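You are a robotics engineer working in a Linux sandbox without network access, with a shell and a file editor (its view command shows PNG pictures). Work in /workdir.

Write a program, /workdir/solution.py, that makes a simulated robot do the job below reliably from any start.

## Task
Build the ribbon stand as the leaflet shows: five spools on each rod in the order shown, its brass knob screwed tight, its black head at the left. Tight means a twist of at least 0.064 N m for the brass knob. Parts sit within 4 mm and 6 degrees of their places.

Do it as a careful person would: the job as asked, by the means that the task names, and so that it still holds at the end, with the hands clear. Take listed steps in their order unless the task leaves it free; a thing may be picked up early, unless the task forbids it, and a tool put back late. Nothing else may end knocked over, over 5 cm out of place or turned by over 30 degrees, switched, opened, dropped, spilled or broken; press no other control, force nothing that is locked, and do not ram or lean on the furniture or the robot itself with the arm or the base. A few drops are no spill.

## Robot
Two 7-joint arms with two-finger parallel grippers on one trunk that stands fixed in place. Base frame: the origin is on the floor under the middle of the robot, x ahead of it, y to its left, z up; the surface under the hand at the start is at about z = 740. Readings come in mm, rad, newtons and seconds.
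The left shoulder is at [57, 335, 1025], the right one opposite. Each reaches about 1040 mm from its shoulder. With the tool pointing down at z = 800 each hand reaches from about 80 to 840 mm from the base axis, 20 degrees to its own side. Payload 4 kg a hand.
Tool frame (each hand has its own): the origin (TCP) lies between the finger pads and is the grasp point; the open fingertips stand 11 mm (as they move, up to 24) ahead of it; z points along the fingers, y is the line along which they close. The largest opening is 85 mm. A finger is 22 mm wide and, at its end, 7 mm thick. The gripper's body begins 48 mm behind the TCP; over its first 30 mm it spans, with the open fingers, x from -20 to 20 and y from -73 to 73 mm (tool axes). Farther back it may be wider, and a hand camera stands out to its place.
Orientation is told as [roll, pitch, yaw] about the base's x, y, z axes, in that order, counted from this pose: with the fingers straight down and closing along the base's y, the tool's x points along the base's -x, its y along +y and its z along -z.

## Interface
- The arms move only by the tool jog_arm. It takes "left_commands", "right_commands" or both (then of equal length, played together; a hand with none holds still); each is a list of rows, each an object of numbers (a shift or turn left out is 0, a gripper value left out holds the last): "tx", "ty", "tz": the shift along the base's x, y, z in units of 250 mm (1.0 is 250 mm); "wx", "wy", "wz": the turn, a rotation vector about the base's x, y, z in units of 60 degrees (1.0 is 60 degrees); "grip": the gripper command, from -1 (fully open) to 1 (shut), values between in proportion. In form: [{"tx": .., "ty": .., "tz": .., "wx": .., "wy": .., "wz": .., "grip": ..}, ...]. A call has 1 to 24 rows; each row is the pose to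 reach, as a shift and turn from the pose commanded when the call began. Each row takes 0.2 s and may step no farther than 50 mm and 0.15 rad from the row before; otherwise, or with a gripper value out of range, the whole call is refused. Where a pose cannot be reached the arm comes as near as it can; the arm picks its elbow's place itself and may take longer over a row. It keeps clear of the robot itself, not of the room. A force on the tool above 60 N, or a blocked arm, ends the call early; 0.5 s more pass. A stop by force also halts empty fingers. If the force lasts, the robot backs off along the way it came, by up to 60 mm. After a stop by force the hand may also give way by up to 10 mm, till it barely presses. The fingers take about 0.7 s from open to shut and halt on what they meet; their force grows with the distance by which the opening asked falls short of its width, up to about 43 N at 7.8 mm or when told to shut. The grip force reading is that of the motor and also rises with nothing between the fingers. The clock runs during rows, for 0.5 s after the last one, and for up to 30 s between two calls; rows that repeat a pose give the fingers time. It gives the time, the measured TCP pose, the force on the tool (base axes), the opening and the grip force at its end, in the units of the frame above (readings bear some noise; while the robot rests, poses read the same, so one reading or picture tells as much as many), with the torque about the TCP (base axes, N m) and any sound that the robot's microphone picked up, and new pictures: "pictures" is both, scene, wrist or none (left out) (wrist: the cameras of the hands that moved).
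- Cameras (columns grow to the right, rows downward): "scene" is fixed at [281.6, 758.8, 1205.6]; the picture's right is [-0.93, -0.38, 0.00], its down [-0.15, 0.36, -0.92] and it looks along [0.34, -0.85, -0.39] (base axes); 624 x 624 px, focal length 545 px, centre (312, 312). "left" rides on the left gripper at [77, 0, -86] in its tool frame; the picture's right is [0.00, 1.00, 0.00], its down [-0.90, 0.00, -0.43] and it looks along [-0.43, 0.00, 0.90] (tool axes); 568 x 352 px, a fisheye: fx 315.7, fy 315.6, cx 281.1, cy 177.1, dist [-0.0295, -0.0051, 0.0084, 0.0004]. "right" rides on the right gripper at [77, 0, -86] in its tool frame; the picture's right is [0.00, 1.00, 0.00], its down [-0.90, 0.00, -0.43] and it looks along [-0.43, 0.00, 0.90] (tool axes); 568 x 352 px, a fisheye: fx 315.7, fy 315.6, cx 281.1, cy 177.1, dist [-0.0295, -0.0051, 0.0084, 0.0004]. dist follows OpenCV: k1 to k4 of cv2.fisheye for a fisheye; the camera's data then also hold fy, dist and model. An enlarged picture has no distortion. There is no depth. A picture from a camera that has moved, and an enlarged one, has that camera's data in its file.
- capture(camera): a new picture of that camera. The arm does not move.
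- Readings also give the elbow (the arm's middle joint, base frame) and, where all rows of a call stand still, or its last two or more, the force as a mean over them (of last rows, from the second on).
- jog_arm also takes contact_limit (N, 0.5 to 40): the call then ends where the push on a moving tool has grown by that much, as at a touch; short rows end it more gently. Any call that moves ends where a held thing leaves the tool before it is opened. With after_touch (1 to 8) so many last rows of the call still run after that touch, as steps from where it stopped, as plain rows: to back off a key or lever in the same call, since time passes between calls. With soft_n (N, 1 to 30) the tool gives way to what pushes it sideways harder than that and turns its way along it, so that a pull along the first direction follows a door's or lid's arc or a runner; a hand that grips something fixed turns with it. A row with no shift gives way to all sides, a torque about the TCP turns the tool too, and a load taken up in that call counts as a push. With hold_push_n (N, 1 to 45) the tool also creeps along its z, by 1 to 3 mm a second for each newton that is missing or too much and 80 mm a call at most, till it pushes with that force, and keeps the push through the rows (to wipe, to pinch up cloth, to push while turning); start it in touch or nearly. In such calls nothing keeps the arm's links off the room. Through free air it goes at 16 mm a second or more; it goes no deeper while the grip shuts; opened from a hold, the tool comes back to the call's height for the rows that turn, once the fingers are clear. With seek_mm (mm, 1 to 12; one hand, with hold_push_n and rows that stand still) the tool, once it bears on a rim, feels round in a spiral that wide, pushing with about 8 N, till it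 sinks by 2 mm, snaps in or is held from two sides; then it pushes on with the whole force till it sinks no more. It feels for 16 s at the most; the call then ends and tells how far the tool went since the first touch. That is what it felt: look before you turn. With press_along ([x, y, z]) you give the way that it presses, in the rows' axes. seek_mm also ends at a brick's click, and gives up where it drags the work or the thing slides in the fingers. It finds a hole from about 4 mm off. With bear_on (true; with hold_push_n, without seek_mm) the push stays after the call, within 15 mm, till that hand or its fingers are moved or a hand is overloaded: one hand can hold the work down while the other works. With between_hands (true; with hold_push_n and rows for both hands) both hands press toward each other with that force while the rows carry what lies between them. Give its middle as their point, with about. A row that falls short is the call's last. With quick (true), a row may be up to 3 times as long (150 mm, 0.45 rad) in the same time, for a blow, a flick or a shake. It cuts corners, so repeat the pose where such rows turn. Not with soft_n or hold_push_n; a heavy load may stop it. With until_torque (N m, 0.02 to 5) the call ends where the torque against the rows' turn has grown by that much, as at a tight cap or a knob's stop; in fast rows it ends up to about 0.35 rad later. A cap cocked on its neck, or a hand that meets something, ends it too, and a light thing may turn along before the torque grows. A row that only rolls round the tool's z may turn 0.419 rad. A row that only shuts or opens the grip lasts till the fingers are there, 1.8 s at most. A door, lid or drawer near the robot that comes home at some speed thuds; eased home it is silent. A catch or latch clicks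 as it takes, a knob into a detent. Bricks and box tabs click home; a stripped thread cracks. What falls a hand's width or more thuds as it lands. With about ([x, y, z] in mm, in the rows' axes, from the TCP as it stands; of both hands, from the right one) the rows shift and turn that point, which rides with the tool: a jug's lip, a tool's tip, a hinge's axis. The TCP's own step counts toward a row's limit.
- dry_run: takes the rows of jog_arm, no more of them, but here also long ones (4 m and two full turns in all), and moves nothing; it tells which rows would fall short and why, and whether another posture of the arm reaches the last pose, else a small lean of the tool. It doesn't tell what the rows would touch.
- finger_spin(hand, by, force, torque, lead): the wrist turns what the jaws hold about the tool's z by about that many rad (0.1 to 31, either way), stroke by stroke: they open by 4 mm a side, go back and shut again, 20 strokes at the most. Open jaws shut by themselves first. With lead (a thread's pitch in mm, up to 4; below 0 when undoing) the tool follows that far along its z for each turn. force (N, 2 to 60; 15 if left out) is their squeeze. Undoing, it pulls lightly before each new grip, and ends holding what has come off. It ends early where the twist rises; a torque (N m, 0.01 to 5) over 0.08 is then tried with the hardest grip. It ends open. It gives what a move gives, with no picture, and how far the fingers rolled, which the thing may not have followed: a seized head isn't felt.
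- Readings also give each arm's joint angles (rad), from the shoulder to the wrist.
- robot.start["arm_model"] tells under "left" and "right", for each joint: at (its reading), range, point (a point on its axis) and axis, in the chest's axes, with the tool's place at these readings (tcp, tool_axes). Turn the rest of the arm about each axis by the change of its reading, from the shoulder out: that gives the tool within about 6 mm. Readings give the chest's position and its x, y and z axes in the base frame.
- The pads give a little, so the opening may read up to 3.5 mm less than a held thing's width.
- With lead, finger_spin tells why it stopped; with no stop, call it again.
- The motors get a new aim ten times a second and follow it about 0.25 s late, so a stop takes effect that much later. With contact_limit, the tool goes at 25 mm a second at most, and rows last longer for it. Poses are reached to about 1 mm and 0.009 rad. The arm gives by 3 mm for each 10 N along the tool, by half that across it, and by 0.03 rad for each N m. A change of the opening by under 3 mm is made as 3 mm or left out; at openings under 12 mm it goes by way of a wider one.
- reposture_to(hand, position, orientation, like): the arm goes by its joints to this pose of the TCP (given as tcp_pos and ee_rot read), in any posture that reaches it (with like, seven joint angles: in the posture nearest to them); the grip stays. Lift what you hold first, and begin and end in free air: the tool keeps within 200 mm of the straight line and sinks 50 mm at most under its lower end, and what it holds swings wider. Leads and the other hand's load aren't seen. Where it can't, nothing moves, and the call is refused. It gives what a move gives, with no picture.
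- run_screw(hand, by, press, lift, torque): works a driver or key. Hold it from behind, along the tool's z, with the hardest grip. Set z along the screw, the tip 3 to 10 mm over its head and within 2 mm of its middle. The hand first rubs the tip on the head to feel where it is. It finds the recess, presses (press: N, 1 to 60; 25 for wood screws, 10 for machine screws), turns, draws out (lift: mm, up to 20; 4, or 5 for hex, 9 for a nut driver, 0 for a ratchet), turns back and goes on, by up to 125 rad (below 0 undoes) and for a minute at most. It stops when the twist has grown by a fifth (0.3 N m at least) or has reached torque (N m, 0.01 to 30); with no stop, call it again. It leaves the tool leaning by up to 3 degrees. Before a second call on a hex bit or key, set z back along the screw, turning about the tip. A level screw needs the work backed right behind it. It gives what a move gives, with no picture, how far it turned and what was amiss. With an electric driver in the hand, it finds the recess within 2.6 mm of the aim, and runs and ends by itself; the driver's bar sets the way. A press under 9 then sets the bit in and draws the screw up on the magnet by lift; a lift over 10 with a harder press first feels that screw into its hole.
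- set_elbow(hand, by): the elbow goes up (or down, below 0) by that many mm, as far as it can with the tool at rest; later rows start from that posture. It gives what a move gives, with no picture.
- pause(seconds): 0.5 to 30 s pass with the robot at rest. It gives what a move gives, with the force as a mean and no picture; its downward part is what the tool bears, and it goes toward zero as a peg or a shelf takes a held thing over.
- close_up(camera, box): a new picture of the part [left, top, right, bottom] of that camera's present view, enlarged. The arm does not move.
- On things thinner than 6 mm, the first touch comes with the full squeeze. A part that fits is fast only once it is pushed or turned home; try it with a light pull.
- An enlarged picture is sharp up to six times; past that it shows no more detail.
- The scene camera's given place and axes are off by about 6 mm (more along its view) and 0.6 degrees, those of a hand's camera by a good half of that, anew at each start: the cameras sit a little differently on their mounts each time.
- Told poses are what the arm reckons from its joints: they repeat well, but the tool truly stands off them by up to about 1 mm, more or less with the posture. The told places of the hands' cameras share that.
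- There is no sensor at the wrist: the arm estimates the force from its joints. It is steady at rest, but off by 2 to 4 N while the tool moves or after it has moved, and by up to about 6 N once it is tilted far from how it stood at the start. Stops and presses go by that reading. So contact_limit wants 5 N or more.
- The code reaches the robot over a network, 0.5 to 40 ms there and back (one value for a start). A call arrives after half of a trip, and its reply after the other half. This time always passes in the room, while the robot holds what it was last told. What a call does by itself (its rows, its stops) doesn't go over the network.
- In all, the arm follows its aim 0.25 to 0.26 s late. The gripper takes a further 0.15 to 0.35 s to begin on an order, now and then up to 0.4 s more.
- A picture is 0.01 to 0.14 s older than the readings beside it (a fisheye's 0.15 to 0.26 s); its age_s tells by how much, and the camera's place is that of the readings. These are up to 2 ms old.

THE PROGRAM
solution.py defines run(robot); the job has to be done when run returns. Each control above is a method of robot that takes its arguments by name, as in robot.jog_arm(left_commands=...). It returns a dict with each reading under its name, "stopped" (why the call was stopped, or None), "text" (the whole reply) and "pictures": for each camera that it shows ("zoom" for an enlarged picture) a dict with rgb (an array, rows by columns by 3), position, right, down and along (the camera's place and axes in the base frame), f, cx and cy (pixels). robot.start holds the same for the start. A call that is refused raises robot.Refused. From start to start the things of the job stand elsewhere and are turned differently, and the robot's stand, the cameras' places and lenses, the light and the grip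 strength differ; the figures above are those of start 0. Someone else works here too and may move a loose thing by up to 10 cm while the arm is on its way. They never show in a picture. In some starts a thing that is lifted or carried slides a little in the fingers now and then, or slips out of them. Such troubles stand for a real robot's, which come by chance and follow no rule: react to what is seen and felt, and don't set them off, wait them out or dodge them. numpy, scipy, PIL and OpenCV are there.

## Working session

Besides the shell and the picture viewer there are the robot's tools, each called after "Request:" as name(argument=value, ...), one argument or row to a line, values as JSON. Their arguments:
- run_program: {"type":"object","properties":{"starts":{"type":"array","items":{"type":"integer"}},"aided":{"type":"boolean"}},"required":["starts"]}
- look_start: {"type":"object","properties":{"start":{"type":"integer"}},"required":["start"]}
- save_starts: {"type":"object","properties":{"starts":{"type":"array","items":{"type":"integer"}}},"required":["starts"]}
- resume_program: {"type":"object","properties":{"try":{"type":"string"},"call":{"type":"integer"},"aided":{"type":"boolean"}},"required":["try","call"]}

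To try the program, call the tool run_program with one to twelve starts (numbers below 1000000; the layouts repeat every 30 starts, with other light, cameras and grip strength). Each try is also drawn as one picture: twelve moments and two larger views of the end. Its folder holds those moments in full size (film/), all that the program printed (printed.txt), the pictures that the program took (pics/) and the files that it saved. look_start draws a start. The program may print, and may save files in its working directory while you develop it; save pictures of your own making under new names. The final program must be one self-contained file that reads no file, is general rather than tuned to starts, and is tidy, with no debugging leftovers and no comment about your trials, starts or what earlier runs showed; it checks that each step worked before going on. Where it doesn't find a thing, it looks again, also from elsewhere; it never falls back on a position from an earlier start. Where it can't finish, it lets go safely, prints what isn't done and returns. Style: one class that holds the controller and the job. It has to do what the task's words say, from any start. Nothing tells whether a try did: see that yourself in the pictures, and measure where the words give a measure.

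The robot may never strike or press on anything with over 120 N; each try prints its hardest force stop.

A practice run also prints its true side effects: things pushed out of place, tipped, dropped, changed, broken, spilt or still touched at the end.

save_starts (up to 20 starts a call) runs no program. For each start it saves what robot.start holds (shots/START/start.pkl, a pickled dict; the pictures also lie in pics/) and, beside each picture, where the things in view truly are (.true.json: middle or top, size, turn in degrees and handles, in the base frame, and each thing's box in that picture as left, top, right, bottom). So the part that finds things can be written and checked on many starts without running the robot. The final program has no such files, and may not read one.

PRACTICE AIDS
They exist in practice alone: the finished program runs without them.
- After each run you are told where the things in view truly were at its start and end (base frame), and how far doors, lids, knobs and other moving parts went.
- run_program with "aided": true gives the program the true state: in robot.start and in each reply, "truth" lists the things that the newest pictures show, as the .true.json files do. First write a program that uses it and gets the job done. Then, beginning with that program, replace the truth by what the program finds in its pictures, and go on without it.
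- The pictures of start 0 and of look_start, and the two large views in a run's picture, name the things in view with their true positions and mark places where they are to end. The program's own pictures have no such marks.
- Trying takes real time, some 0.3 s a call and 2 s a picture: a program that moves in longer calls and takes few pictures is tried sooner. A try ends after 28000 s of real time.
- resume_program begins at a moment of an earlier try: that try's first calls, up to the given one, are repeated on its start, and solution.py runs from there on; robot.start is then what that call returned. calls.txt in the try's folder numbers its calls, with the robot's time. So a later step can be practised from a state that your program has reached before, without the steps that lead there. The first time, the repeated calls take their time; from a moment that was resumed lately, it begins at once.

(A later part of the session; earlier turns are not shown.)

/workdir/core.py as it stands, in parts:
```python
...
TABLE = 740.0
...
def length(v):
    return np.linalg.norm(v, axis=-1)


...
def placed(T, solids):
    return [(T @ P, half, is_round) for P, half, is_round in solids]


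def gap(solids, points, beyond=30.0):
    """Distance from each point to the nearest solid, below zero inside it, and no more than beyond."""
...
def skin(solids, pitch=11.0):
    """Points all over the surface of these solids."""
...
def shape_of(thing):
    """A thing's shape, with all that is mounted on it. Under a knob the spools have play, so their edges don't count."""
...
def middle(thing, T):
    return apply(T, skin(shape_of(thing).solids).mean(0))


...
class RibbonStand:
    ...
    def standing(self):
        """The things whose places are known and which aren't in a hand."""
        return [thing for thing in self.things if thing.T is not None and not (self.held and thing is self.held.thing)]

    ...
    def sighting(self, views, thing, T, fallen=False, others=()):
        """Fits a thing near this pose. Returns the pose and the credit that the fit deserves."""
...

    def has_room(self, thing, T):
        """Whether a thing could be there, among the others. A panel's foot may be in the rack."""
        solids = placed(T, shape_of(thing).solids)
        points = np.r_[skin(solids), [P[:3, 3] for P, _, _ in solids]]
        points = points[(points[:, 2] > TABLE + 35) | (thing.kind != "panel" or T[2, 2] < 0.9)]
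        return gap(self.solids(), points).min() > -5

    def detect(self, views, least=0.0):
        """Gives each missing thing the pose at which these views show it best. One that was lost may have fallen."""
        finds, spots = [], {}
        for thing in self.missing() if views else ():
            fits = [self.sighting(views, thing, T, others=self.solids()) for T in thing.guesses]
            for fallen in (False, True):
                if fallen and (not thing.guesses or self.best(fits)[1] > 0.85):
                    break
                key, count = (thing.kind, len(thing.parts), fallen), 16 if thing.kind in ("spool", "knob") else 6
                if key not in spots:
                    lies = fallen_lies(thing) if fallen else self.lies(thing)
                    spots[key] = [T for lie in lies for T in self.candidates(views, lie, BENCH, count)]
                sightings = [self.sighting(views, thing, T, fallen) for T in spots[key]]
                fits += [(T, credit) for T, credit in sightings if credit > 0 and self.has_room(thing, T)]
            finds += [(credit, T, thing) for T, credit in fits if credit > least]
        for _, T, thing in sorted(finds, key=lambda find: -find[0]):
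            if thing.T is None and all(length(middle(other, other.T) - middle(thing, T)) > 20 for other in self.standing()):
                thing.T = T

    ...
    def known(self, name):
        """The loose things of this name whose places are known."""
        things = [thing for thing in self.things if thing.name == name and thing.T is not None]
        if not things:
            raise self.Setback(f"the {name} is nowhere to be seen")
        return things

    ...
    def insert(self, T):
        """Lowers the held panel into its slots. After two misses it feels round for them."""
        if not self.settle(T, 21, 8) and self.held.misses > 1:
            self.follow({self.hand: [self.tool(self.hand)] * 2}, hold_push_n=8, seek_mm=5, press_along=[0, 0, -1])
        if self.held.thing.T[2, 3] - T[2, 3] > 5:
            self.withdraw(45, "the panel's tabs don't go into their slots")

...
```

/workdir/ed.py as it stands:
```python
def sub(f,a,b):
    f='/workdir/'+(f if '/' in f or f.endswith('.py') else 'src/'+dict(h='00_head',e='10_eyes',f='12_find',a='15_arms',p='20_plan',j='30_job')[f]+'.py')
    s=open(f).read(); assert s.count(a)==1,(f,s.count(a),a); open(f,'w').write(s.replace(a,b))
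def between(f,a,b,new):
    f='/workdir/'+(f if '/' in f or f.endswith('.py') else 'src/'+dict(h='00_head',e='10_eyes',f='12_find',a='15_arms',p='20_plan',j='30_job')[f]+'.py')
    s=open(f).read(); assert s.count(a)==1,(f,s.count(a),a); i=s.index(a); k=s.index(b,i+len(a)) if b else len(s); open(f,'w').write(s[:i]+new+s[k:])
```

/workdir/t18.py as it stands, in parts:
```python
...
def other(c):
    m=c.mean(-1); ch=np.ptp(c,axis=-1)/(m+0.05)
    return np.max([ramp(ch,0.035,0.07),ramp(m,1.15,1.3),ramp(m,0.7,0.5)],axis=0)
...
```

```bash
cd /workdir && cat src/20_plan*
```

```text
    # ---- Reach and room

    def strain(self, hand, tools):
        """How hard these poses are for the arm with its elbow up: 0 is easy, over 1 is out of reach."""
        wrist = self.wrist(hand, tools)
        reach, (swing, bend, twist) = length(wrist), np.abs(np.moveaxis(wrist_joints(wrist, tools), -1, 0))
        elbow_out = ((wrist - FOREARM * forearm(wrist)[..., 2])[..., :2] * unit(wrist[..., :2])).sum(-1)
        return np.max([(reach - 560) / 165, (480 - reach) / 170, (240 - elbow_out) / 150, (250 - wrist[..., 0]) / 130,
                       (330 - length((wrist + 2 * self.shoulder[hand] * (0, 1, 0))[..., :2])) / 130,
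                       swing / 2.3, (bend - 1.3) / 0.6, (0.85 - bend) / 0.65, (twist / 2.95) ** 3,
                       -SIDE[hand] * tools[..., 1, 3] / 400], axis=0)

    @staticmethod
    def room(tools, points, solids):
        """The least gap that these points, riding with the tool through these poses, leave to solids and table."""
        points = apply(np.asarray(tools), points).reshape(-1, 3)
        return min(gap(solids, points[points[:, 2] < TABLE + 290]).min(initial=30), 6 * (points[:, 2].min() - TABLE))

    def easiest(self, hand, grip, poses, rise, solids):
        """Of these poses of a part the one that is best held with this grasp, as (cost, pose).

        The hand has to get there, open, along its fingers, and with the part from so far above.
        """
        tools = poses @ grip.tool
        backs = np.stack([drawn_back(tools, d) for d in np.linspace(0, grip.run_in, 4)], 1)
        lifts = np.stack([raised(tools, h) for h in np.linspace(0, rise, int(rise / 25) + 2)], 1)
        strains = self.strain(hand, np.concatenate([backs, lifts], 1)).max(1)
        best = np.inf, None
        for k in np.argsort(strains):
            if strains[k] > 1 or strains[k] ** 2 >= best[0]:
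                break
            room = min(self.room(backs[k], hand_skin(grip.opening), solids),
                       self.room(lifts[k], hand_skin(grip.width), solids))
            cost = strains[k] ** 2 + max(0, 1 - room / 20)
            if room > 4 and cost < best[0]:
                best = cost, poses[k]
        return best

    @staticmethod
    def grips(thing):
        """The grasps that suit a thing as it is now. The base is taken through a free slot or by a panel."""
        if thing.kind != "base":
            return GRASPS[sort_of(thing)]
        panels = [mounted.T for mounted in thing.parts if mounted.kind == "panel"]
        return ([grip for grip in GRASPS["base"] if all(apart(grip.tool, T) > 60 for T in panels)]
                + [SimpleNamespace(**{**vars(grip), "tool": T @ grip.tool})
                   for T in panels for grip in GRASPS["panel"] if grip.mounts])

    def holds(self, thing, rise, grips):
        """Each way in which a hand can take a thing with one of these grasps: a plan that lacks its goal."""
        for hand, grip in product(SIDE, grips):
            cost, start = self.easiest(hand, grip, thing.T @ TURNS[thing.kind], min(rise, 45), self.solids(thing))
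            if start is not None:
                cost += grip.cost + 0.2 * (hand != self.hand)
                yield SimpleNamespace(cost=cost, thing=thing, hand=hand, grip=grip, start=start, goal=None)

    def best_plan(self, holds, goal, rise):
        """The best of these holds to bring its thing to a pose from so far above, or None."""
        best = None
        for hold in sorted(holds, key=lambda hold: hold.cost):
            if best and best.cost < hold.cost:
                break
            cost, end = self.easiest(hold.hand, hold.grip, goal @ TURNS[hold.thing.kind], rise, self.solids(hold.thing))
            if end is not None and (not best or hold.cost + cost < best.cost):
                best = SimpleNamespace(**{**vars(hold), "cost": hold.cost + cost, "goal": end})
        return best

    def plan(self, things, goal, rise, grips=None):
        """The best way to bring one of these things to a pose, with one of the grasps that mount if none are given."""
        holds = [hold for thing in things
                 for hold in self.holds(thing, rise, grips or [grip for grip in self.grips(thing) if grip.mounts])]
        return self.best_plan(holds, goal, rise)

    def free_places(self, thing, rests):
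        """Poses in which a thing could rest clear of all others, the nearest first. The base has to slide there."""
        sliding, start = thing.kind == "base", thing.T
        solids, outline = self.solids(thing), skin(shape_of(thing).solids)
        if sliding:
            places = [pose((x, y, 0)) @ start @ yawed(0, 0, 0, yaw)
                      for x, y, yaw in grid(np.arange(-150, 91, 30), np.arange(-120, 121, 40), np.arange(-4, 5) * 0.35)]
        else:
            places = [pose(p) @ T for p in grid(np.arange(430, 740, 40), np.arange(-400, 401, 40), TABLE) for T in rests]
        wanted = min(8, gap(solids, apply(start, outline)).min() - 1) if sliding else 28
        for T in sorted(places, key=lambda T: apart(start, T) + 100 * sliding * length(turn_between(start, T))):
            passed = straight(start, T, 15) if sliding else [T]
            if 430 <= T[0, 3] < 740 and gap(solids, apply(np.array(passed), outline)).min() > wanted:
                yield T

    @staticmethod
    def supposing(thing, T, outlook):
        """What the outlook gives if the thing is in this pose."""
        real, thing.T = thing.T, T
        plan = outlook()
        thing.T = real
        return plan

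    def best_move(self, thing, rests, outlook):
        """The plan that moves a thing to a free place where the outlook gives a good plan, or None."""
        options, rise = [], 1 if thing is self.base else 40
        holds = list(self.holds(thing, rise, self.grips(thing)))
        for T in islice(self.free_places(thing, rests), 300 if holds else 0):
            move = self.best_plan(holds, T, rise)
            later = move and self.supposing(thing, T, outlook)
            if later:
                options.append((later.cost + 0.5 * move.cost + 0.02 * len(options), move))
            if len(options) == 12:
                break
        return min(options, key=lambda option: option[0])[1] if options else None
```

```bash
cd /workdir && cat src/30_job*
```

```text
    # ---- Knowing where things are

    def survey(self, aside):
        """Both hands look the table over from several places, so far from its middle. Returns their views."""
        views, working = [], self.hand
        for x, tilt, share in ((560, 10, 0.5), (650, 25, 0), (500, 10, 0)):
            ways = {}
            for hand, side in SIDE.items():
                goal = aimed((x, aside * side, TABLE + 300), tilt, -share * self.twist(hand))
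                ways[hand] = self.way(hand, goal, max(goal[2, 3], self.tool(hand)[2, 3]))
            if self.follow(ways, 85, look=True):
                views += [self.view(hand) for hand in SIDE]
        self.follow({hand: self.way(hand, PARKED[hand], TABLE + 300) for hand in SIDE if hand != working})
        return views

    def look_round(self):
        views = [self.view(hand) for hand in SIDE] + self.survey(220)
        self.calibrate(views)
        self.find_leaflet(views)
        self.detect(views)
        self.search()
        for panel in self.known("panel"):
            self.fixtures += placed(panel.T, SHAPES["groove"].solids)

    def look_at(self, point):
        """Views of a spot on the table from three sides."""
        tools, views = raised(pose((*point[:2], TABLE)), self.overhang()) @ LOOKOUTS, []
        if not self.held:
            self.use(min(SIDE, key=lambda hand: self.strain(hand, tools).min() + 0.2 * (hand != self.hand)))
        strains = self.strain(self.hand, tools)
        while len(views) < 3 and strains.min() < 1:
            tool = tools[strains.argmin()]
            views.append(self.travel(tool, None if self.held else 85, look=True))
            strains[length(apply(tools, CAMERA)[:, 0] - apply(tool, CAMERA)) < 100] = 1
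        return views

    def review(self, views, least):
        """Finds missing things in these views, and those that the views show to have left their places."""
        self.detect(views, least)
        gone = [thing for thing in self.standing() if self.locate(views, thing, thing.T)[1] < 0.25]
        if gone and not self.held:
            for thing in gone:
                self.lose(thing)
            self.detect(views, least)

    def search(self):
        """Looks for all that is missing round where it was last seen, and then all over the table."""
        views = []
        if self.missing() and self.held and capped(self.held.thing):
            self.put_back()
        for thing in self.missing():
            if thing.T is None and thing.guesses:
                views += self.look_at(thing.guesses[-1][:3, 3])
                self.review(views, 0.72)
        for aside in (220, 400):
            if self.missing():
                self.put_back()
                self.park()
                views += self.survey(aside)
                self.review(views, 0)

    def known(self, name):
        """The loose things of this name whose places are known."""
        things = [thing for thing in self.things if thing.name == name and thing.T is not None]
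        if not things:
            raise self.Setback(f"the {name} is nowhere to be seen")
        return things

    def confirm(self, thing, view):
        """Corrects a thing's pose from a near view; it counts as missing if it isn't where it was."""
        T, share = self.locate([view], thing, thing.T)
        if not share > 0.7:
            starts = [(thing.T, 1)] + [(pose(p) @ thing.T, 7) for p in circle(12, 8)]
            T, share = self.best([(T, share)] + [self.locate([view], thing, *start) for start in starts])
        found_again = thing.guesses and apart(thing.guesses[-1], thing.T) < 4
        if not share > (0.35 if found_again else 0.55 if thing.kind in ("base", "panel") else 0.45):
            self.lose(thing)
            raise self.Setback(f"the {thing.name} isn't where it was")
        thing.T = T

    # ---- Taking and placing

    def grip(self, thing, grip):
        """Looks at a thing from close by and puts the open fingers round it."""
        self.confirm(thing, self.travel(drawn_back(thing.T @ grip.tool, grip.run_in), grip.opening, look=True))
        tool = thing.T @ grip.tool
        entry = drawn_back(tool, grip.run_in - 10)
        self.follow({self.hand: straight(self.tool(self.hand), entry) + straight(entry, tool, 10)}, contact_limit=10)
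        if apart(self.tool(self.hand), tool) > 3:
            self.miss(thing, grip, f"the fingers met something on their way to the {thing.name}")

    def squeeze(self, thing, grip):
        self.set_opening(0)
        if abs(self.opening(self.hand) - grip.width) > 3.5:
            self.miss(thing, grip, f"the fingers missed the {thing.name}")

    def miss(self, thing, grip, reason):
        self.lose(thing)
        self.back_off(grip)
        raise self.Setback(reason)

    def take(self, plan):
        """Grips a thing as planned and, unless it is the base, lifts it."""
        thing, grip = plan.thing, plan.grip
        self.use(plan.hand)
        thing.T = plan.start
        self.grip(thing, grip)
        self.squeeze(thing, grip)
        off = inverse(self.tool(self.hand)) @ thing.T @ grip.tool
        T = pose(off[:3, 3] * (1, 0, 1), turn_between(pose(), off) * (0, 1, 0)) @ inverse(grip.tool)
        self.held = SimpleNamespace(thing=thing, grip=grip, T=T, origin=thing.T, goal=plan.goal, misses=0)
        if thing is not self.base:
            self.glide(raised(self.tool(self.hand), 45), 15)

    def back_off(self, grip):
        """Opens the fingers, draws them back and returns the view from there."""
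        self.held = None
        self.set_opening(grip.opening)
        return self.glance(drawn_back(self.tool(self.hand), grip.run_in))

    def refit(self, view):
        """Finds how the held thing sits in the fingers. Returns how far it has slid, or NaN if that isn't seen."""
        thing, frame = self.held.thing, view.tool
        form, others, wobble = shape_of(thing), self.solids(thing), 0.03 * capped(thing)
        fits = [self.fit([view], form, thing.T, (1, 0.5, 1, 0, 0.008, wobble), others, frame)]
        if not fits[0][1] > 0.9:
            for step, turn in product(grid([0, -7, 7], [0], [0, -7, 7, 14, 21]), (0, 0.05)):
                start = pose(frame[:3, :3] @ step) @ thing.T
                T, share = self.fit([view], form, start, (4, 0.5, 4, 0, turn, wobble), others, frame)
                fits.append((T, share - 0.03 - min(1.5 * abs(turn_between(start, T) @ frame[:3, 1]), 0.08)))
        T, share = self.best(fits)
        if not share > 0.45:
            return np.nan
        slid = apart(T @ inverse(thing.T) @ frame, frame)
        thing.T, self.held.T = T, inverse(frame) @ T
        return slid

    def present(self, T):
        """Brings the held thing to a pose. Returns the view from there and how far the thing had slid."""
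        slides = []
        while len(slides) < 3 and (not slides or slides[-1] > 2.5):
            view = self.travel(T @ inverse(self.held.T), look=True)
            slides.append(self.refit(view))
        return view, sum(slides)

    def lower(self, T, height, force=8):
        """Lowers the held thing to a pose, feeling its way from so far above. Returns how far short it stopped."""
        thing, tool = self.held.thing, T @ inverse(self.held.T)
        above = raised(tool, height)
        self.glide(raised(tool, max(height, thing.T[2, 3] - T[2, 3])), 25)
        self.glide(above, 10)
        self.follow({self.hand: straight(above, tool, 5)}, contact_limit=force)
        return thing.T[2, 3] - T[2, 3]

    def settle(self, T, height, short):
        """Lowers the held thing and tells whether it got to within so much of the pose, allowing for a slide."""
        if self.lower(T, height) > short:
            self.refit(self.glance(self.tool(self.hand)))
        return self.held.thing.T[2, 3] - T[2, 3] <= short

    def insert(self, T):
        """Lowers the held panel into its slots. After two misses it feels round for them."""
        if not self.settle(T, 21, 8) and self.held.misses > 1:
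            self.follow({self.hand: [self.tool(self.hand)] * 2}, hold_push_n=8, seek_mm=5, press_along=[0, 0, -1])
        if self.held.thing.T[2, 3] - T[2, 3] > 5:
            self.withdraw(45, "the panel's tabs don't go into their slots")

    def withdraw(self, height, reason):
        """Lifts the held thing off again after a miss, till it is so high over its goal."""
        self.held.misses += 1
        self.glide(raised(self.tool(self.hand), self.held.goal[2, 3] + height - self.held.thing.T[2, 3]), 15)
        raise self.Setback(reason)

    def let_go(self, T):
        """Lets go of the held thing and sees whether it stays in this pose."""
        thing = self.held.thing
        thing.T = T
        self.confirm(thing, self.back_off(self.held.grip))

    def set_down(self, T):
        """Puts the held thing down and lets go of it."""
        thing, self.held.goal = self.held.thing, T
        if thing is self.base:
            self.glide(T @ inverse(self.held.T), 10)
        else:
            self.present(raised(T, 40))
            if self.racked(T):
                self.insert(T)
            else:
                self.lower(raised(T, -1), 20, 6)
        self.let_go(T)

    def put_back(self):
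        if self.held:
            self.set_down(self.held.origin)

    def racked(self, T):
        return T[2, 2] > 0.9 and gap(self.fixtures, T[:3, 3]) < 0

    def shift(self, thing, outlook):
        """Stands a thing up in a place where the outlook gives a plan, and tells whether there was one.

        A fallen knob that can't be stood up at once is first laid on its side, in a way that allows it.
        """
        rests = SPINS[::3] @ pose(16 * UP) if thing.kind == "panel" else SPINS[:1]
        move = not self.racked(thing.T) and self.best_move(thing, rests, outlook)
        if not move and thing.kind == "knob" and thing.T[2, 2] < 0.9:
            move = self.best_move(thing, SPINS[::3] @ resting(SHAPES["knob"], (0, 90, 0)),
                                  lambda: self.plan([thing], pose((*thing.T[:2, 3], TABLE)), 40, GRASPS["knob"]))
        if move:
            self.take(move)
            self.set_down(move.goal)
        return bool(move)

    def make_way(self, things, outlook):
        """Moves one of these things, or else one that is in their way, for a better outlook. Tells whether it did."""
        def any_hold():
            return next(self.holds(things[0], 40, self.grips(things[0])), None)

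        if any(self.shift(thing, outlook) for thing in things):
            return True
        aim = outlook if any_hold() else any_hold
        others = sorted(self.standing(), key=lambda other: apart(other.T, things[0].T))
        return any(self.supposing(other, raised(other.T, -TABLE), aim) and self.shift(other, aim) for other in others)

    def arrange(self, things, outlook):
        """The plan that the outlook gives for the first of these things, once way has been made for it."""
        for _ in range(5):
            plan = outlook()
            if plan:
                return plan
            if not self.make_way(things, outlook):
                break
        self.lose(things[0])
        raise self.Setback(f"there is no way to handle the {things[0].name} where it is")

    def fetch(self, things, whole, seat, rise):
        """Takes one of these things so that it can go to its seat on the whole. Returns the seat as it is turned."""
        if self.held:
            thing = self.held.thing
            goal = self.easiest(self.hand, self.held.grip, whole.T @ seat @ TURNS[thing.kind], rise, self.solids(thing))[1]
            hopeful = self.held.grip.mounts and self.held.misses < (6 if thing.kind == "panel" else 2)
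            if thing.name == things[0].name and goal is not None and hopeful:
                return inverse(whole.T) @ goal
            self.put_back()
        plan = self.arrange([*things, whole], lambda: self.plan(things, whole.T @ seat, rise))
        self.take(plan)
        return inverse(whole.T) @ plan.goal

    def hover(self, whole, seat, rise, aside=0):
        """Holds the part over its seat, or so far short of it, finds both in the picture and tells how far it slid."""
        view, slid = self.present(raised(whole.T @ seat, rise) @ pose((-aside, 0, 0)))
        self.confirm(whole, view)
        self.held.goal = whole.T @ seat
        if np.isnan(slid) and self.held.thing.kind != "panel":
            self.held.misses += 1
            raise self.Setback(f"the {self.held.thing.name} doesn't sit in the fingers as it should")
        return slid

    def assemble(self, name, whole, seat, bring):
        """Brings a thing of this name to its seat on the whole, unless one sits there, and counts it as a part."""
        def seated():
            return [thing for thing in self.standing() if thing.name == name
                    and apart(thing.T @ TURNS[thing.kind], whole.T @ seat).min() < 10
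                    and abs(thing.T[:3, 2] @ (whole.T @ seat)[:3, 2]) > 0.95]

        self.known(whole.name)
        if not seated():
            bring(self.known(name), whole, seat)
        if not seated():
            raise self.Setback(f"the {name} doesn't sit on the {whole.name}")
        thing = seated()[0]
        self.things = [other for other in self.things if other is not thing]
        thing.T = seat
        whole.parts.append(thing)

    # ---- The steps

    def square_up(self, seat):
        """Stands the held panel on the base, beside its slots, and takes a new grip with the fingers round it."""
        beside = self.base.T @ pose(seat[:3, 3] * 0.7 + 16 * UP)
        self.lower(raised(beside, -10), 30)
        self.set_opening(14)
        self.glide(beside @ self.held.grip.tool, 5)
        self.set_opening(0)
        self.held.T = inverse(self.tool(self.hand)) @ beside
        self.glide(raised(self.tool(self.hand), 29), 10)

    def bring_panel(self, panels, base, seat):
        self.fetch(panels, base, seat, 45)
        if not self.hover(base, seat, 45) < 2.5 or self.held.misses % 2:
            self.square_up(seat)
            self.hover(base, seat, 45)
        self.insert(base.T @ seat)
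        self.let_go(base.T @ seat)

    def bring_spool(self, spools, rod, seat):
        rise = 162 - seat[2, 3]
        above = self.fetch(spools, rod, raised(seat, 2), rise)
        self.hover(rod, above, rise, 75)
        if not self.settle(rod.T @ above, rise - 6, 6):
            self.withdraw(rise + 4, f"the {spools[0].name} spool doesn't go down the rod")
        self.let_go(rod.T @ seat)

    def bring_knob(self, knobs, rod, seat):
        pressed = self.fetch(knobs, rod, raised(seat, -2), 25)
        pressed = pressed @ yawed(0, 0, 0, self.twist_at(self.hand, rod.T @ pressed @ inverse(self.held.T)) + 0.45 * STROKE)
        self.hover(rod, pressed, 25, 40)
        self.lower(rod.T @ pressed, 14, 5)
        self.wind(8)
        self.let_go(rod.T @ seat)

    def bring_rod(self, rods, base, seat):
        seat = self.fetch(rods, base, seat, 55)
        self.hover(base, seat, 55)
        if not self.settle(raised(base.T @ seat, -1), 45, 5):
            self.withdraw(55, "the rod doesn't go into its notches")
        self.let_go(base.T @ seat)

    def choose_rod(self, name, notch, colours):
        """Names the rod that is easier to load and to take up afterwards, and moves it if it has to be."""
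        self.put_back()
        rods, knobs, first, (base,) = map(self.known, ("rod", "knob", colours[0], "base"))

        def outlook(rod):
            plans = [self.plan(first, rod.T @ pose(30 * UP), 132)]
            rod.parts = [part("spool", colour, pose((28 + 22 * k) * UP)) for k, colour in enumerate(colours)]
            plans += [self.plan(knobs, rod.T @ pose(146 * UP), 25),
                      self.plan([rod], base.T @ notch, 55, GRASPS["loaded rod"])]
            rod.parts = []
            return SimpleNamespace(cost=sum(plan.cost for plan in plans)) if all(plans) else None

        rod = min(rods, key=lambda rod: getattr(outlook(rod), "cost", np.inf))
        if not outlook(rod):
            self.shift(rod, lambda: outlook(rod))
        rod.name = name

    def mount_on(self, whole, name, seat, bring):
        self.assemble(name, self.known(whole)[0], seat, bring)

    def roll(self, tool, twist, **options):
        """Rolls the hand about the axis of this tool pose, up to this twist."""
        now = self.twist(self.hand)
        twists = np.r_[now, np.linspace(now, twist, min(int(abs(twist - now) / 0.25) + 2, 21))]
        self.follow({self.hand: [self.rolled(tool, value) for value in twists]}, **options)

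    def wind(self, push):
        """Turns the gripped knob as far as the wrist goes, pressing the rod on the table. Returns the push felt."""
        self.roll(self.tool(self.hand), STROKE / 2, hold_push_n=push)
        felt = self.reading[self.hand + "_ft_force"][2]
        self.glide(raised(self.tool(self.hand), 0.55 * push))
        return felt

    def stroke(self, rod, grip):
        """Takes a new grip on the knob, wherever the rod has crept, and screws it on. Returns the push felt."""
        self.roll(rod.T @ grip.tool, -STROKE / 2, look=True)
        self.confirm(rod, self.view(self.hand))
        self.glide(self.rolled(rod.T @ grip.tool, -STROKE / 2))
        self.squeeze(rod, grip)
        push = self.wind(15)
        self.set_opening(grip.opening)
        knob = rod.parts[-1]
        knob.T = pose(max(SEATED, knob.T[2, 3] - SINK) * UP)
        return push

    def knob_height(self, rod, grip):
        """Backs off the knob and measures from two sides how high it sits, or NaN if that isn't seen."""
        views = [self.back_off(grip)]
        self.confirm(rod, views[0])
        self.roll(self.tool(self.hand), 0, look=True)
        T, share = self.fit(views + [self.view(self.hand)], SHAPES["knob"], rod.T @ pose((SEATED + 1) * UP),
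                            (1.5, 1.5, 5, 0, 0, 0))
        return T[2, 3] - TABLE if share > 0.5 else np.nan

    def tighten(self, name):
        """Screws the knob down and two strokes on. The table holds the pressed rod till the knob is tight."""
        self.put_back()
        rod, = self.known(name)
        knob, grip = rod.parts[-1], GRASPS["screwing"]
        hold = self.arrange([rod], lambda: min(self.holds(rod, 1, [grip] * (not has_yaw(rod, rod.T))), default=None,
                                               key=lambda hold: hold.cost + 0.3 * (hold.hand != self.hand)))
        self.use(hold.hand)
        for leeway in (1.5, 2, 3):
            rod.T = pose((rod.T - hold.start)[:3, 3]) @ hold.start
            self.grip(rod, grip)
            pushes = [self.stroke(rod, grip) for _ in range(round((knob.T[2, 3] - SEATED) / SINK) + 2)]
            height = self.knob_height(rod, grip)
            if min(pushes) > 6 and max(pushes[-2:]) > 12 and height < SEATED + leeway:
                return
            knob.T = pose(np.clip(np.nan_to_num(height), SEATED, STARTED) * UP)
        raise self.Setback("the knob doesn't screw down")

    def steps(self):
        """The leaflet's steps, each as what it does, a method and its arguments."""
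        for side, x in (("left", -67), ("right", 67)):
            yield f"setting the {side} panel", self.mount_on, "base", "panel", pose((x, 0, 0)), self.bring_panel
        for rod, (y, z), colours in ROWS:
            notch = pose((-85.2, y, z), (0, np.pi / 2, 0))
            yield f"choosing the {rod}", self.choose_rod, rod, notch, colours
            for k, colour in enumerate(colours):
                yield f"threading the {colour} spool", self.mount_on, rod, colour, pose((28 + 22 * k) * UP), self.bring_spool
            yield f"starting the knob on the {rod}", self.mount_on, rod, "knob", pose(STARTED * UP), self.bring_knob
            yield f"tightening the knob on the {rod}", self.tighten, rod
            yield f"laying the {rod} into its notches", self.mount_on, "base", rod, notch, self.bring_rod

    def attempt(self, step, *arguments):
        for _ in range(10):
            try:
                self.search()
                return step(*arguments)
            except self.Setback as setback:
                reason = setback
        raise reason

    def build(self):
        left = list(self.steps())
        try:
            self.look_round()
            while left:
                self.attempt(*left[0][1:])
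                del left[0]
        except self.Setback as setback:
            print(f"Stopped, as {setback}. Not done: {', '.join(step[0] for step in left)}.")
        for clear_up in (self.put_back, self.release, self.park):
            try:
                clear_up()
            except self.Setback as setback:
                print(f"While clearing up, {setback}.")

    def release(self):
        """Lowers whatever is still held till it rests on something, and lets go of it."""
        if self.held:
            tool = self.tool(self.hand)
            self.glide(raised(tool, TABLE + 20 - tool[2, 3]), 10, contact_limit=6)
            self.back_off(self.held.grip)


def run(robot):
    RibbonStand(robot).build()
```

```bash
cd /workdir && cat build.py; echo ------; cat dev.py; echo ------; cat e16.py; echo -----; cat cfg.py; echo -----; cat t27.py; cat t27.sh; echo -----; cat t28.py; echo ----; cat off.py; echo ----; cat ed.py
```

```text
import glob,sys
src=''.join(open(f).read() for f in sorted(glob.glob('/workdir/src/*.py')))
open('/workdir/core.py','w').write(src)
if len(sys.argv)>1:
    open('/workdir/solution.py','w').write(src+''.join('\n\n'+open(f).read() for f in sys.argv[1:] if f!='final'))
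------
import pickle as _pk, time as _tm, traceback as _tb, json as _js
CAP=2400
class Dev(RibbonStand):
    def __init__(s,robot):
        s.L=open('log.txt','w',buffering=1); s.nv=0; s.calls=0; s.quiet=False; s.t0=_tm.time(); s.depth=0; s.truth=None; s.said=0
        RibbonStand.__init__(s,robot)
    def log(s,*a): print('%4d %6.1f'%(s.calls,s.reading['clock']),*a,file=s.L)
    def obey(s,control,**kw):
        if s.reading['clock']>CAP: raise TimeoutError('cap')
        before={h:s.tool(h) for h in SIDE}
        def wrapped(**k):
            r=control(**k); s.calls+=1; s.reading=r
            for h in SIDE:
                rows=k.get(h+'_commands')
                if rows or k.get('hand')==h:
                    e=''
                    if rows:
                        q=rows[-1]; G=pose(before[h][:3,3]+250*np.array([q.get(c,0) for c in('tx','ty','tz')]),np.radians(60)*np.array([q.get(c,0) for c in('wx','wy','wz')]))@pose(-before[h][:3,3])@before[h]
                        e='n%d err %s %s'%(len(rows),np.round((s.tool(h)-G)[:3,3],1),np.round(1e3*turn_between(G,s.tool(h))).astype(int))
                    s.log('   ',h[0],e,'p',np.round(r[h+'_tcp_pos']).astype(int),'q',np.round(r[h+'_joint angles'],1),'ez',round(r[h+'_elbow'][2]),'F',r[h+'_ft_force'],'Tz',r[h+'_wrist_torque'][2],'w',r[h+'_width'],
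                      ' | '.join(l for l in r['text'].split('\n') if l.strip() and 'joints allow' not in l and not l.startswith(('left_','right_','chest','clock','picture','pics')))[:260])
            if r.get('truth'): s.truth=r['truth']
            return r
        RibbonStand.obey(s,wrapped,**kw)
    def view(s,hand):
        v=RibbonStand.view(s,hand); v.n=s.nv; s.nv+=1; v.truth=s.reading.get('truth')
        p=dict(s.reading['pictures'][hand]); p['rgb']=cv2.imencode('.png',p['rgb'])[1]
        _pk.dump(dict(pic=p,hand=hand,tool=v.tool,w=s.opening(hand),mount=s.mount,mat=s.mat,things=s.things,held=s.held,fixtures=s.fixtures,truth=v.truth,call=s.calls),open('v%03d.pkl'%v.n,'wb'))
        return v
    def fit(s,views,form,T,slack,others=(),frame=None):
        R,sh=RibbonStand.fit(s,views,form,T,slack,others,frame)
        if not s.quiet:
            s.log('  fit v%d'%views[0].n,'edges',len(form.edges),'share',round(sh,2),'d',np.round((R-T)[:3,3],1),np.round(1e3*turn_between(T,R)).astype(int),'z',round(R[2,3]-TABLE,1))
        return R,sh
    def against_truth(s,thing,view):
        if not view.truth or thing.T is None: return ''
        c=apply(thing.T,dict(base=(0,0,-9),panel=(0,0,53.5),rod=(0,0,76),spool=(0,0,11),knob=(0,0,14))[thing.kind])
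        key=dict(base='stand base',panel='panel',rod='rod',knob='knob').get(thing.kind,thing.name+' ribbon')
        ts=[t for t in view.truth if key in t['name']]
        if ts:
            t=min(ts,key=lambda t:length(c-t['centre'])); return 'TRUTH %s yaw %.1f %s tilt %.1f %s'%(np.round(c-t['centre'],1),np.degrees(heading(thing.T[:3,0])),t['yaw'],np.degrees(np.arccos(np.clip(thing.T[2,2],-1,1))),t.get('tilt'))
        return ''
    def spied(s,name,*a):
        old,s.quiet=s.quiet,True; s.shares=shares=[]; fit=s.fit
        def spy(*a,**k):
            r=fit(*a,**k); shares.append(np.nan_to_num(r[1])); return r
        s.fit=spy
        try: return getattr(RibbonStand,name)(s,*a)
        finally: s.quiet=old; del s.fit
    def confirm(s,thing,view):
        T0=thing.T
        try: s.spied('confirm',thing,view)
        finally: s.log('  confirm v%d'%view.n,thing.name,'+%d'%len(thing.parts),'share0 %.2f max %.2f'%(s.shares[0],max(s.shares)),'' if thing.T is None else np.round((thing.T-T0)[:3,3],1),s.against_truth(thing,view))
    def refit(s,view):
        T0=s.held.T; r=s.spied('refit',view); d=s.held.T@inverse(T0)
        s.log('  refit v%d'%view.n,s.held.thing.name,round(r,1),'share0 %.2f max %.2f'%(s.shares[0],max(s.shares)),np.round(d[:3,3],1),np.round(1e3*turn_between(pose(),d)).astype(int),s.against_truth(s.held.thing,view)); return r
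    def lose(s,thing,*g):
        s.log('  lose',thing.name,np.round(thing.T[:3,3])); RibbonStand.lose(s,thing,*g)
def _quiet(name):
    def f(s,*a,**k):
        old,s.quiet=s.quiet,True; known=[t for t in s.things if t.T is not None]
        try: return getattr(RibbonStand,name)(s,*a,**k)
        finally:
            s.quiet=old
            if name=='detect': s.log('detect',[(t.name,None if t.T is None else np.round(t.T[:3,3]).astype(int).tolist(),None if t.T is None else round(float(t.T[2,2]),1)) for t in s.things if not any(t is k for k in known)])
            elif name=='calibrate': s.log('mount',{h:(np.round(M[:3,3],1),np.round(1e3*Rotation.from_matrix(M[:3,:3]).as_rotvec(),1)) for h,M in s.mount.items()})
    setattr(Dev,name,f)
for _n in('calibrate','detect','review'): _quiet(_n)
def _traced(name):
    def f(s,*a,**k):
        def d(x):
            if hasattr(x,'kind'): return x.name
            if isinstance(x,list): return ','.join(map(d,x))
            if hasattr(x,'grip') and hasattr(x,'cost'): return '%s %s cost %.2f tilt %d'%(x.thing.name,x.hand,x.cost,round(np.degrees(np.arccos(-x.grip.tool[2,2]))))
            return str(x) if isinstance(x,(str,int,float,tuple)) else '.'
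        s.log('>',name,*map(d,a))
        try: r=getattr(RibbonStand,name)(s,*a,**k)
        except RibbonStand.Setback as e:
            if not hasattr(e,'told'): e.told=1; s.log('SETBACK',e); s.said+=1; s.said<6 and print(s.calls,e)
            raise
        if isinstance(r,(float,bool,np.bool_)): s.log('<',name,round(float(r),1))
        return r
    if hasattr(RibbonStand,name): setattr(Dev,name,f)
for _n in 'mount_on tighten take lower start_afresh make_way set_down square_up insert choose_rod wind knob_height look_at survey release stand_up'.split(): _traced(_n)
def run(robot):
    s=Dev(robot)
    try: s.build()
    except Exception as e:
        s.log(_tb.format_exc()); print('EXC',repr(e))
    s.log('END real',round(_tm.time()-s.t0)); print('calls',s.calls,'clock',s.reading['clock'])
------
# practice harness: the fingers let go on purpose soon after a lift
class Sab(Dev):
    def __init__(s,robot):
        Dev.__init__(s,robot); t=robot.start['truth']; s.rng=np.random.default_rng([SEED,int(abs(t[0]['centre'][1]*7+t[1]['centre'][0]))]); s.fuse=None; s.left=dict(DROPS); s.once=set()
    def squeeze(s,thing,grip):
        Dev.squeeze(s,thing,grip); k=sort_of(thing); s.fuse=None
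        if grip is not GRASPS['screwing'] and id(thing) not in s.once and s.left.get(k,0)>0:
            s.once.add(id(thing))
            if k!='spool' or s.rng.random()<PSPOOL: s.left[k]-=1; s.fuse=int(s.rng.integers(*FUSE))
    def follow(s,ways,opening=None,look=False,**o):
        if s.held and s.fuse is not None and s.hand in ways:
            way=ways[s.hand]
            if s.fuse<len(way) or look:
                k=min(s.fuse,len(way)-1); rows=s.rows(s.tool(s.hand),way[:k+3],None); s.fuse=None
                for r in rows[k:]: r['grip']=1-2*(s.held.grip.width+7)/85
                rows+=rows[-1:]; s.log('DROP',s.held.thing.name,k)
                s.obey(s.robot.jog_arm,**{s.hand+'_commands':rows}); s.set_opening(0)
            else: s.fuse-=len(way)
        return Dev.follow(s,ways,opening,look,**o)
    def steps(s): return list(Dev.steps(s))[:STEPS]
def run(robot):
    s=Sab(robot); s.said=3
    try: s.build()
    except Exception as e:
        s.log(_tb.format_exc()); print('EXC',repr(e))
    s.log('END real',round(_tm.time()-s.t0)); print('calls',s.calls)
-----
SEED=1; DROPS={"panel":2}; STEPS=2; FUSE=(2,14); PSPOOL=0; CAP=900
-----
from t26 import *
C=list(cases(sys.argv[1].split(',')))+[c for r in ('025','027','03') for c in cases2(sys.argv[1].split(','),r)]
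if 'rod' in sys.argv[1]: C+=[('026_start13',[47,48,49],'front rod')]
IM=[]
for run,ns,name in C[int(sys.argv[2])::2]:
    o,V,th,tr=load(run,ns,name); t0=time.time(); S=[]; sg=o.sighting; th.guesses=th.guesses[-1:] if run[:3] not in ('025','026') else [pose((0,0,0))]
    def spy(*a,**k):
        r=sg(*a,**k)
        if r[1]>0 and o.has_room(th,r[0]): S.append(r[::-1])
        return r
    o.sighting=spy; o.detect(V); IM.append(draw(o,V[0],[(shape_of(th),th.T)] if th.T is not None else [],scale=1)); cv2.putText(IM[-1],run[2:]+':%d'%ns[0],(5,20),0,.6,(0,0,255),2); cv2.imwrite('v/d%s.png'%sys.argv[2],np.vstack([np.hstack((IM+[0*IM[0]]*2)[k:k+3]) for k in range(0,len(IM),3)]))
    mid=dict(spool=11,knob=14,panel=53.5,rod=76)[th.kind]*UP
    print(run[2:],ns[0],name,tr,'=>',None if th.T is None else (np.round(apply(th.T,mid)).astype(int).tolist(),round(np.degrees(np.arccos(np.clip(th.T[2,2],-1,1))))),' '.join('%.2f%s'%(c,'*' if T is th.T else '' if th.T is not None and length(apply(T,mid)-apply(th.T,mid))<15 else '!') for c,T in sorted(S,key=lambda x:-x[0])[:4]),'t',round(time.time()-t0),flush=True)
export OMP_NUM_THREADS=1 OPENBLAS_NUM_THREADS=1; python3 build.py; (python3 t27.py $1 0 > /tmp/a0 2>&1 & sleep 1; python3 t27.py $1 1 > /tmp/a1 2>&1; wait); cat /tmp/a0 /tmp/a1 | cut -c1-200
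-----
from t26 import *
run,n,name=sys.argv[1].split(':'); ns=[int(x) for x in n.split(',')]
o,V,th,tr=load(run,ns,name); print([(t.name,t.T[:3,3]) for t in o.things if t.kind==th.kind and t.T is not None],tr)
mid=dict(spool=11,knob=14,panel=53.5,rod=76)[th.kind]*UP
for k,lie in enumerate(o.lies(th)+list(fallen_lies(th))):
    r=[]
    for T in o.candidates(V,lie,BENCH,int(sys.argv[2])):
        U,c=o.sighting(V,th,T,k>0); r.append('%s>%.2f%s%s'%(np.round(apply(T,mid))[:2].astype(int),c,np.round(apply(U,mid)).astype(int) if c else '','' if o.has_room(th,U) else 'X'))
    print(k,*r)
----
import pickle, numpy as np, cv2, subprocess, time
subprocess.run(['python3','/workdir/build.py'])
from core import *
from truth import layout
from mont import mont
np.set_printoptions(precision=2,suppress=True,linewidth=200)
class Off(RibbonStand):
    def __init__(s):
        s._T=pose(); RibbonStand.__init__(s,SimpleNamespace(start={'chest position':[0,0,1025],'chest axes':np.eye(3)}))
    def tool(s,h): return s._T
    def opening(s,h): return s._w
    def mk(s,h,pic,tool,w=85):
        T=pose(tool[0]); T[:3,:3]=tool[1]; s._T=T; s._w=w; s.reading={'pictures':{h:pic}}
        return s.view(h)
    def load(s,f,h):
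        p=pickle.load(open(f,'rb')); return s.mk(h,p,p['tool'],p['width'])
def survey(n):
    o=Off(); d=pickle.load(open(f'runs/017_start{n}/survey.pkl','rb'))
    return o,[o.mk(*v) for v in d['V']]
def draw(o,view,items,scale=2,crop=None,blind=False):
    im=np.clip(view.rgb*170,0,255).astype(np.uint8)[...,::-1].copy()
    im=cv2.resize(im,None,fx=scale,fy=scale,interpolation=cv2.INTER_CUBIC)
    if blind:
        for c in cv2.findContours(view.blind,cv2.RETR_LIST,cv2.CHAIN_APPROX_NONE)[0]: cv2.polylines(im,[((c+.5)*scale).astype(np.int32)],True,(0,255,255),1)
    U=[]
    for form,T,*kw in items:
        m=o.visible_edges(view,SHAPES[form] if isinstance(form,str) else form,T,kw[0] if kw else ())
        for u in o.project(view,apply(T,m[:,0])):
            U.append((u+.5)*scale); cv2.circle(im,tuple(np.rint(((u+.5)*scale-.5)*16).astype(int)),16,(0,0,255),-1,cv2.LINE_AA,4)
    if crop and U:
        U=np.array(U); a=np.maximum(U.min(0)-crop,0).astype(int); b=(U.max(0)+crop).astype(int); im=im[a[1]:b[1],a[0]:b[0]]
    return im
def truthT(t):
    x,y,z=t['centre']; n=t['name']; a=np.radians(t['yaw'])
    if 'base' in n: return 'base',yawed(x,y,758,a)
    if 'panel' in n: return 'panel',yawed(x,y,762,a)
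    return ('spool' if 'ribbon' in n else 'rod' if 'rod' in n else 'knob'),yawed(x,y,740,0)
def vload(run,n,o=None):
    """a Dev view -> (Off, view, record)"""
    d=pickle.load(open(f'runs/{run}/v{n:03d}.pkl','rb')); o=o or Off()
    p=dict(d['pic']); p['rgb']=cv2.imdecode(p['rgb'],1)
    o.mount=d['mount']; o.mat=dict(d['mat']); o.things=d['things']; o.held=d['held']; o.fixtures=d.get('fixtures',[]); o.hand=d['hand']; o._T=d['tool']; o._w=d['w']; o.reading={'pictures':{d['hand']:p}}
    return o,o.view(d['hand']),d
def fload(run,n,edges): return pickle.load(open(f'runs/{run}/f{n:03d}_{edges}.pkl','rb'))
def rv(T): return Rotation.from_matrix(T[:3,:3]).as_rotvec()
----
def sub(f,a,b):
    f='/workdir/'+(f if '/' in f or f.endswith('.py') else 'src/'+dict(h='00_head',e='10_eyes',f='12_find',a='15_arms',p='20_plan',j='30_job')[f]+'.py')
    s=open(f).read(); assert s.count(a)==1,(f,s.count(a),a); open(f,'w').write(s.replace(a,b))
def between(f,a,b,new):
    f='/workdir/'+(f if '/' in f or f.endswith('.py') else 'src/'+dict(h='00_head',e='10_eyes',f='12_find',a='15_arms',p='20_plan',j='30_job')[f]+'.py')
    s=open(f).read(); assert s.count(a)==1,(f,s.count(a),a); i=s.index(a); k=s.index(b,i+len(a)) if b else len(s); open(f,'w').write(s[:i]+new+s[k:])
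```

```bash
cd /workdir && cat t26.py; (time bash t27.sh panel) 2>&1 | tail -50
```

```text
from off import *
import sys,re,glob
def cases(kinds,runs='028'):
    for f in sorted(glob.glob(f'runs/{runs}*/log.txt')):
        for l in open(f):
            m=re.search(r'DROP (\w+) .*-> (\[.*\]) tilt (\S+) views (\[.*\])',l)
            if m and (m[1] in kinds or 'spool' in kinds and m[1] in RIBBONS and (m[3] not in('0','180') or eval(m[2])[2]>755)): yield f.split('/')[1],eval(m[4]),m[1]
def cases2(kinds,runs):
    for f in sorted(glob.glob(f'runs/{runs}*/log.txt')):
        L=open(f).read().split('\n'); run=f.split('/')[1]; calls=None
        for k,l in enumerate(L):
            m=re.match(r' *(\d+) .* SETBACK the (.*) slipped',l)
            if m and (m[2].split()[-1] in kinds or 'spool' in kinds and m[2] in RIBBONS):
                c1=[int(x.split()[0]) for x in L[k:] if ' detect ' in x][:1]
                calls=calls or [pickle.load(open(p,'rb'))['call'] for p in sorted(glob.glob(f'runs/{run}/v*.pkl'))]
                ns=[n for n,c in enumerate(calls) if c1 and int(m[1])<c<=c1[0]]
                if ns: yield run,ns,m[2]
def load(run,ns,name):
    o=Off(); V=[vload(run,n,o)[1] for n in ns]; d=vload(run,ns[-1],o)[2]
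    th=[t for t in o.things if t.name==name and t.T is None and t.guesses][-1]; o.things=[t for t in o.things if t.kind!='groove' and (t.T is not None or t is th)]
    key=dict(panel='panel',knob='knob').get(th.kind,th.name+' ribbon' if th.kind=='spool' else 'rod')
    tr={tuple(np.int_(t['centre']).tolist()):t.get('tilt') for n in ns for t in vload(run,n)[2]['truth'] or [] if key in t['name']}
    return o,V,th,tr
if __name__=='__main__':
  for run,ns,name in cases(sys.argv[1].split(',')):
    o,V,th,tr=load(run,ns,name); form=shape_of(th); t0=time.time(); print(run,ns[0],name,tr)
    mid=dict(spool=11,knob=14,panel=53.5,rod=76)[th.kind]*UP
    for k,lie in enumerate(fallen_lies(th)):
        res=[]
        for T in o.candidates(V,lie,BENCH,3):
            U,sh=o.fit(V,form,T,(6,6,5,.15,.15,0.15))
            res.append('%.2f%s t%d %s'%(sh,np.round(apply(U,mid)).astype(int),np.degrees(np.arccos(U[2,2])),o.ribbon(V,U) if th.kind=='spool' else ''))
        print('   ',k,' '.join(res))
    print('   t',round(time.time()-t0))
8_start0 31 panel {(685, 184, 815): 0, (671, 126, 815): 0} => ([671, 126, 816], 0) 0.95* 0.90! t 2
8_start14 38 panel {(713, 224, 814): 13, (736, 204, 816): 2} => None 0.77! 0.74! t 7
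8_start3 46 panel {(772, 172, 815): 0, (720, 13, 762): 90} => None  t 7
8_start5 36 panel {(777, 251, 815): 0, (855, 169, 804): 90} => None 0.95! t 2
8_start6 31 panel {(612, 320, 760): 90, (725, 167, 815): 0} => None 0.96! t 2
1_start0 26 panel {(652, -208, 744): 90, (756, 23, 810): 0} => ([653, -208, 746], 89) 0.88* 0.68! t 7
1_start13 19 panel {(568, 242, 764): 103, (682, 181, 815): 0} => ([682, 181, 815], 0) 0.94* 0.93 t 2
1_start16 29 panel {(738, 154, 815): 0, (590, 99, 759): 94} => ([738, 155, 816], 0) 0.93* t 2
1_start19 26 panel {(710, -209, 758): 93, (732, 78, 815): 0} => ([732, 78, 816], 0) 0.93* t 2
1_start5 9 panel {(765, 250, 815): 0, (782, 191, 815): 0} => ([766, 251, 816], 0) 0.81! 0.78* 0.74 t 7
1_start6 25 panel {(722, 227, 815): 0, (694, -5, 810): 0} => ([722, 227, 816], 0) 0.93* t 2
8_start11 38 panel {(707, 233, 815): 0, (571, -158, 766): 90} => None 0.77! t 7
8_start19 36 panel {(800, -23, 759): 87, (727, 79, 815): 0} => None 0.92! t 2
8_start3 49 panel {(608, 234, 766): 86, (720, 13, 762): 90} => ([608, 233, 760], 84) 0.51* t 7
8_start5 41 panel {(764, 5, 757): 94, (905, 155, 785): 90} => ([765, 5, 756], 94) 0.82* 0.55 t 7
8_start8 37 panel {(588, 161, 804): 90, (746, 55, 815): 0} => ([778, 59, 815], 0) 0.94! 0.51* t 2
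1_start13 9 panel {(568, 242, 764): 103, (675, 184, 815): 0} => None 0.84! t 7
1_start16 11 panel {(744, 151, 815): 0, (587, 25, 759): 93} => None 0.94! t 2
1_start19 11 panel {(710, -209, 758): 93, (727, 79, 815): 0} => None 0.94! t 2
1_start2 10 panel {(752, 270, 815): 0, (710, 98, 762): 90} => ([711, 99, 762], 90) 0.77* t 7
1_start5 16 panel {(563, -6, 810): 0, (638, 58, 762): 90} => ([639, 57, 763], 89) 0.86* 0.58! t 7
1_start9 16 panel {(520, 70, 762): 90, (465, 26, 810): 0} => None  t 7

real	1m0.589s
user	1m40.213s
sys	0m1.101s
```

```bash
cd /workdir && cat > /tmp/e.py <<'EOF'
import sys; sys.path.insert(0,'/workdir')
from ed import *
between('f','    def has_room(','    def detect(','''    def is_new(self, thing, T):
        """Whether a thing seen in this pose is none of those whose places are known."""
        return all(length(middle(other, other.T) - middle(thing, T)) > 20 for other in self.standing())

    def has_room(self, thing, T):
        """Whether a thing could be there, among the others. A panel's foot may be in the rack."""
        solids = placed(T, shape_of(thing).solids)
        points = np.r_[skin(solids), [P[:3, 3] for P, _, _ in solids]]
        points = points[(points[:, 2] > TABLE + 35) | (thing.kind != "panel" or T[2, 2] < 0.9)]
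        return gap(self.solids(), points).min() > -5 and self.is_new(thing, T)

''')
sub('f','''            fits = [self.sighting(views, thing, T, others=self.solids()) for T in thing.guesses]
''','''            sightings = [self.sighting(views, thing, T, others=self.solids()) for T in thing.guesses]
            fits = [(T, credit * self.is_new(thing, T)) for T, credit in sightings]
''')
sub('f','''            if thing.T is None and all(length(middle(other, other.T) - middle(thing, T)) > 20 for other in self.standing()):
''','''            if thing.T is None and self.is_new(thing, T):
''')
EOF
python3 /tmp/e.py; (time bash t27.sh panel) 2>&1 | tail -30
```

```text
8_start0 31 panel {(685, 184, 815): 0, (671, 126, 815): 0} => ([671, 126, 816], 0) 0.95* t 2
8_start14 38 panel {(713, 224, 814): 13, (736, 204, 816): 2} => None  t 7
8_start3 46 panel {(772, 172, 815): 0, (720, 13, 762): 90} => None  t 6
8_start5 36 panel {(777, 251, 815): 0, (855, 169, 804): 90} => ([854, 166, 804], 91) 0.73* t 6
8_start6 31 panel {(612, 320, 760): 90, (725, 167, 815): 0} => None  t 7
1_start0 26 panel {(652, -208, 744): 90, (756, 23, 810): 0} => ([653, -208, 746], 89) 0.88* 0.68! t 7
1_start13 19 panel {(568, 242, 764): 103, (682, 181, 815): 0} => ([682, 181, 815], 0) 0.94* 0.93 t 2
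1_start16 29 panel {(738, 154, 815): 0, (590, 99, 759): 94} => ([738, 155, 816], 0) 0.93* t 2
1_start19 26 panel {(710, -209, 758): 93, (732, 78, 815): 0} => ([732, 78, 816], 0) 0.93* t 2
1_start5 9 panel {(765, 250, 815): 0, (782, 191, 815): 0} => ([766, 251, 816], 0) 0.78* 0.74 t 8
1_start6 25 panel {(722, 227, 815): 0, (694, -5, 810): 0} => ([722, 227, 816], 0) 0.93* t 2
8_start11 38 panel {(707, 233, 815): 0, (571, -158, 766): 90} => None  t 7
8_start19 36 panel {(800, -23, 759): 87, (727, 79, 815): 0} => ([801, -23, 761], 89) 0.75* t 7
8_start3 49 panel {(608, 234, 766): 86, (720, 13, 762): 90} => ([608, 233, 760], 84) 0.51* t 7
8_start5 41 panel {(764, 5, 757): 94, (905, 155, 785): 90} => ([765, 5, 756], 94) 0.82* 0.55 t 7
8_start8 37 panel {(588, 161, 804): 90, (746, 55, 815): 0} => ([584, 161, 804], 90) 0.75* 0.51! t 7
1_start13 9 panel {(568, 242, 764): 103, (675, 184, 815): 0} => None  t 7
1_start16 11 panel {(744, 151, 815): 0, (587, 25, 759): 93} => ([586, 26, 760], 92) 0.86* 0.54 t 7
1_start19 11 panel {(710, -209, 758): 93, (727, 79, 815): 0} => None  t 7
1_start2 10 panel {(752, 270, 815): 0, (710, 98, 762): 90} => ([711, 99, 762], 90) 0.77* t 7
1_start5 16 panel {(563, -6, 810): 0, (638, 58, 762): 90} => ([639, 57, 763], 89) 0.86* 0.58! t 7
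1_start9 16 panel {(520, 70, 762): 90, (465, 26, 810): 0} => None  t 7

real	1m19.160s
user	2m9.199s
sys	0m1.257s
```

```bash
cd /workdir && cat pv.py; python3 pv.py 028_start3:46,47,48 028_start6:31,32,33 028_start11:38,39,40 031_start13:9,10,11
```

```text
import sys,pickle,cv2,numpy as np
ims=[]
for a in sys.argv[1:]:
    r,ns=a.split(':')
    for n in ns.split(','):
        d=pickle.load(open('runs/%s/v%03d.pkl'%(r,int(n)),'rb')); im=cv2.imdecode(d['pic']['rgb'],1)[...,::-1].copy()
        cv2.putText(im,'%s v%s c%d'%(r,n,d['call']),(4,16),0,.5,(0,0,255),1); ims.append(im)
if len(ims)%2: ims.append(ims[0]*0)
cv2.imwrite('v/a.png',np.vstack([np.hstack(ims[k:k+2]) for k in range(0,len(ims),2)]))
```

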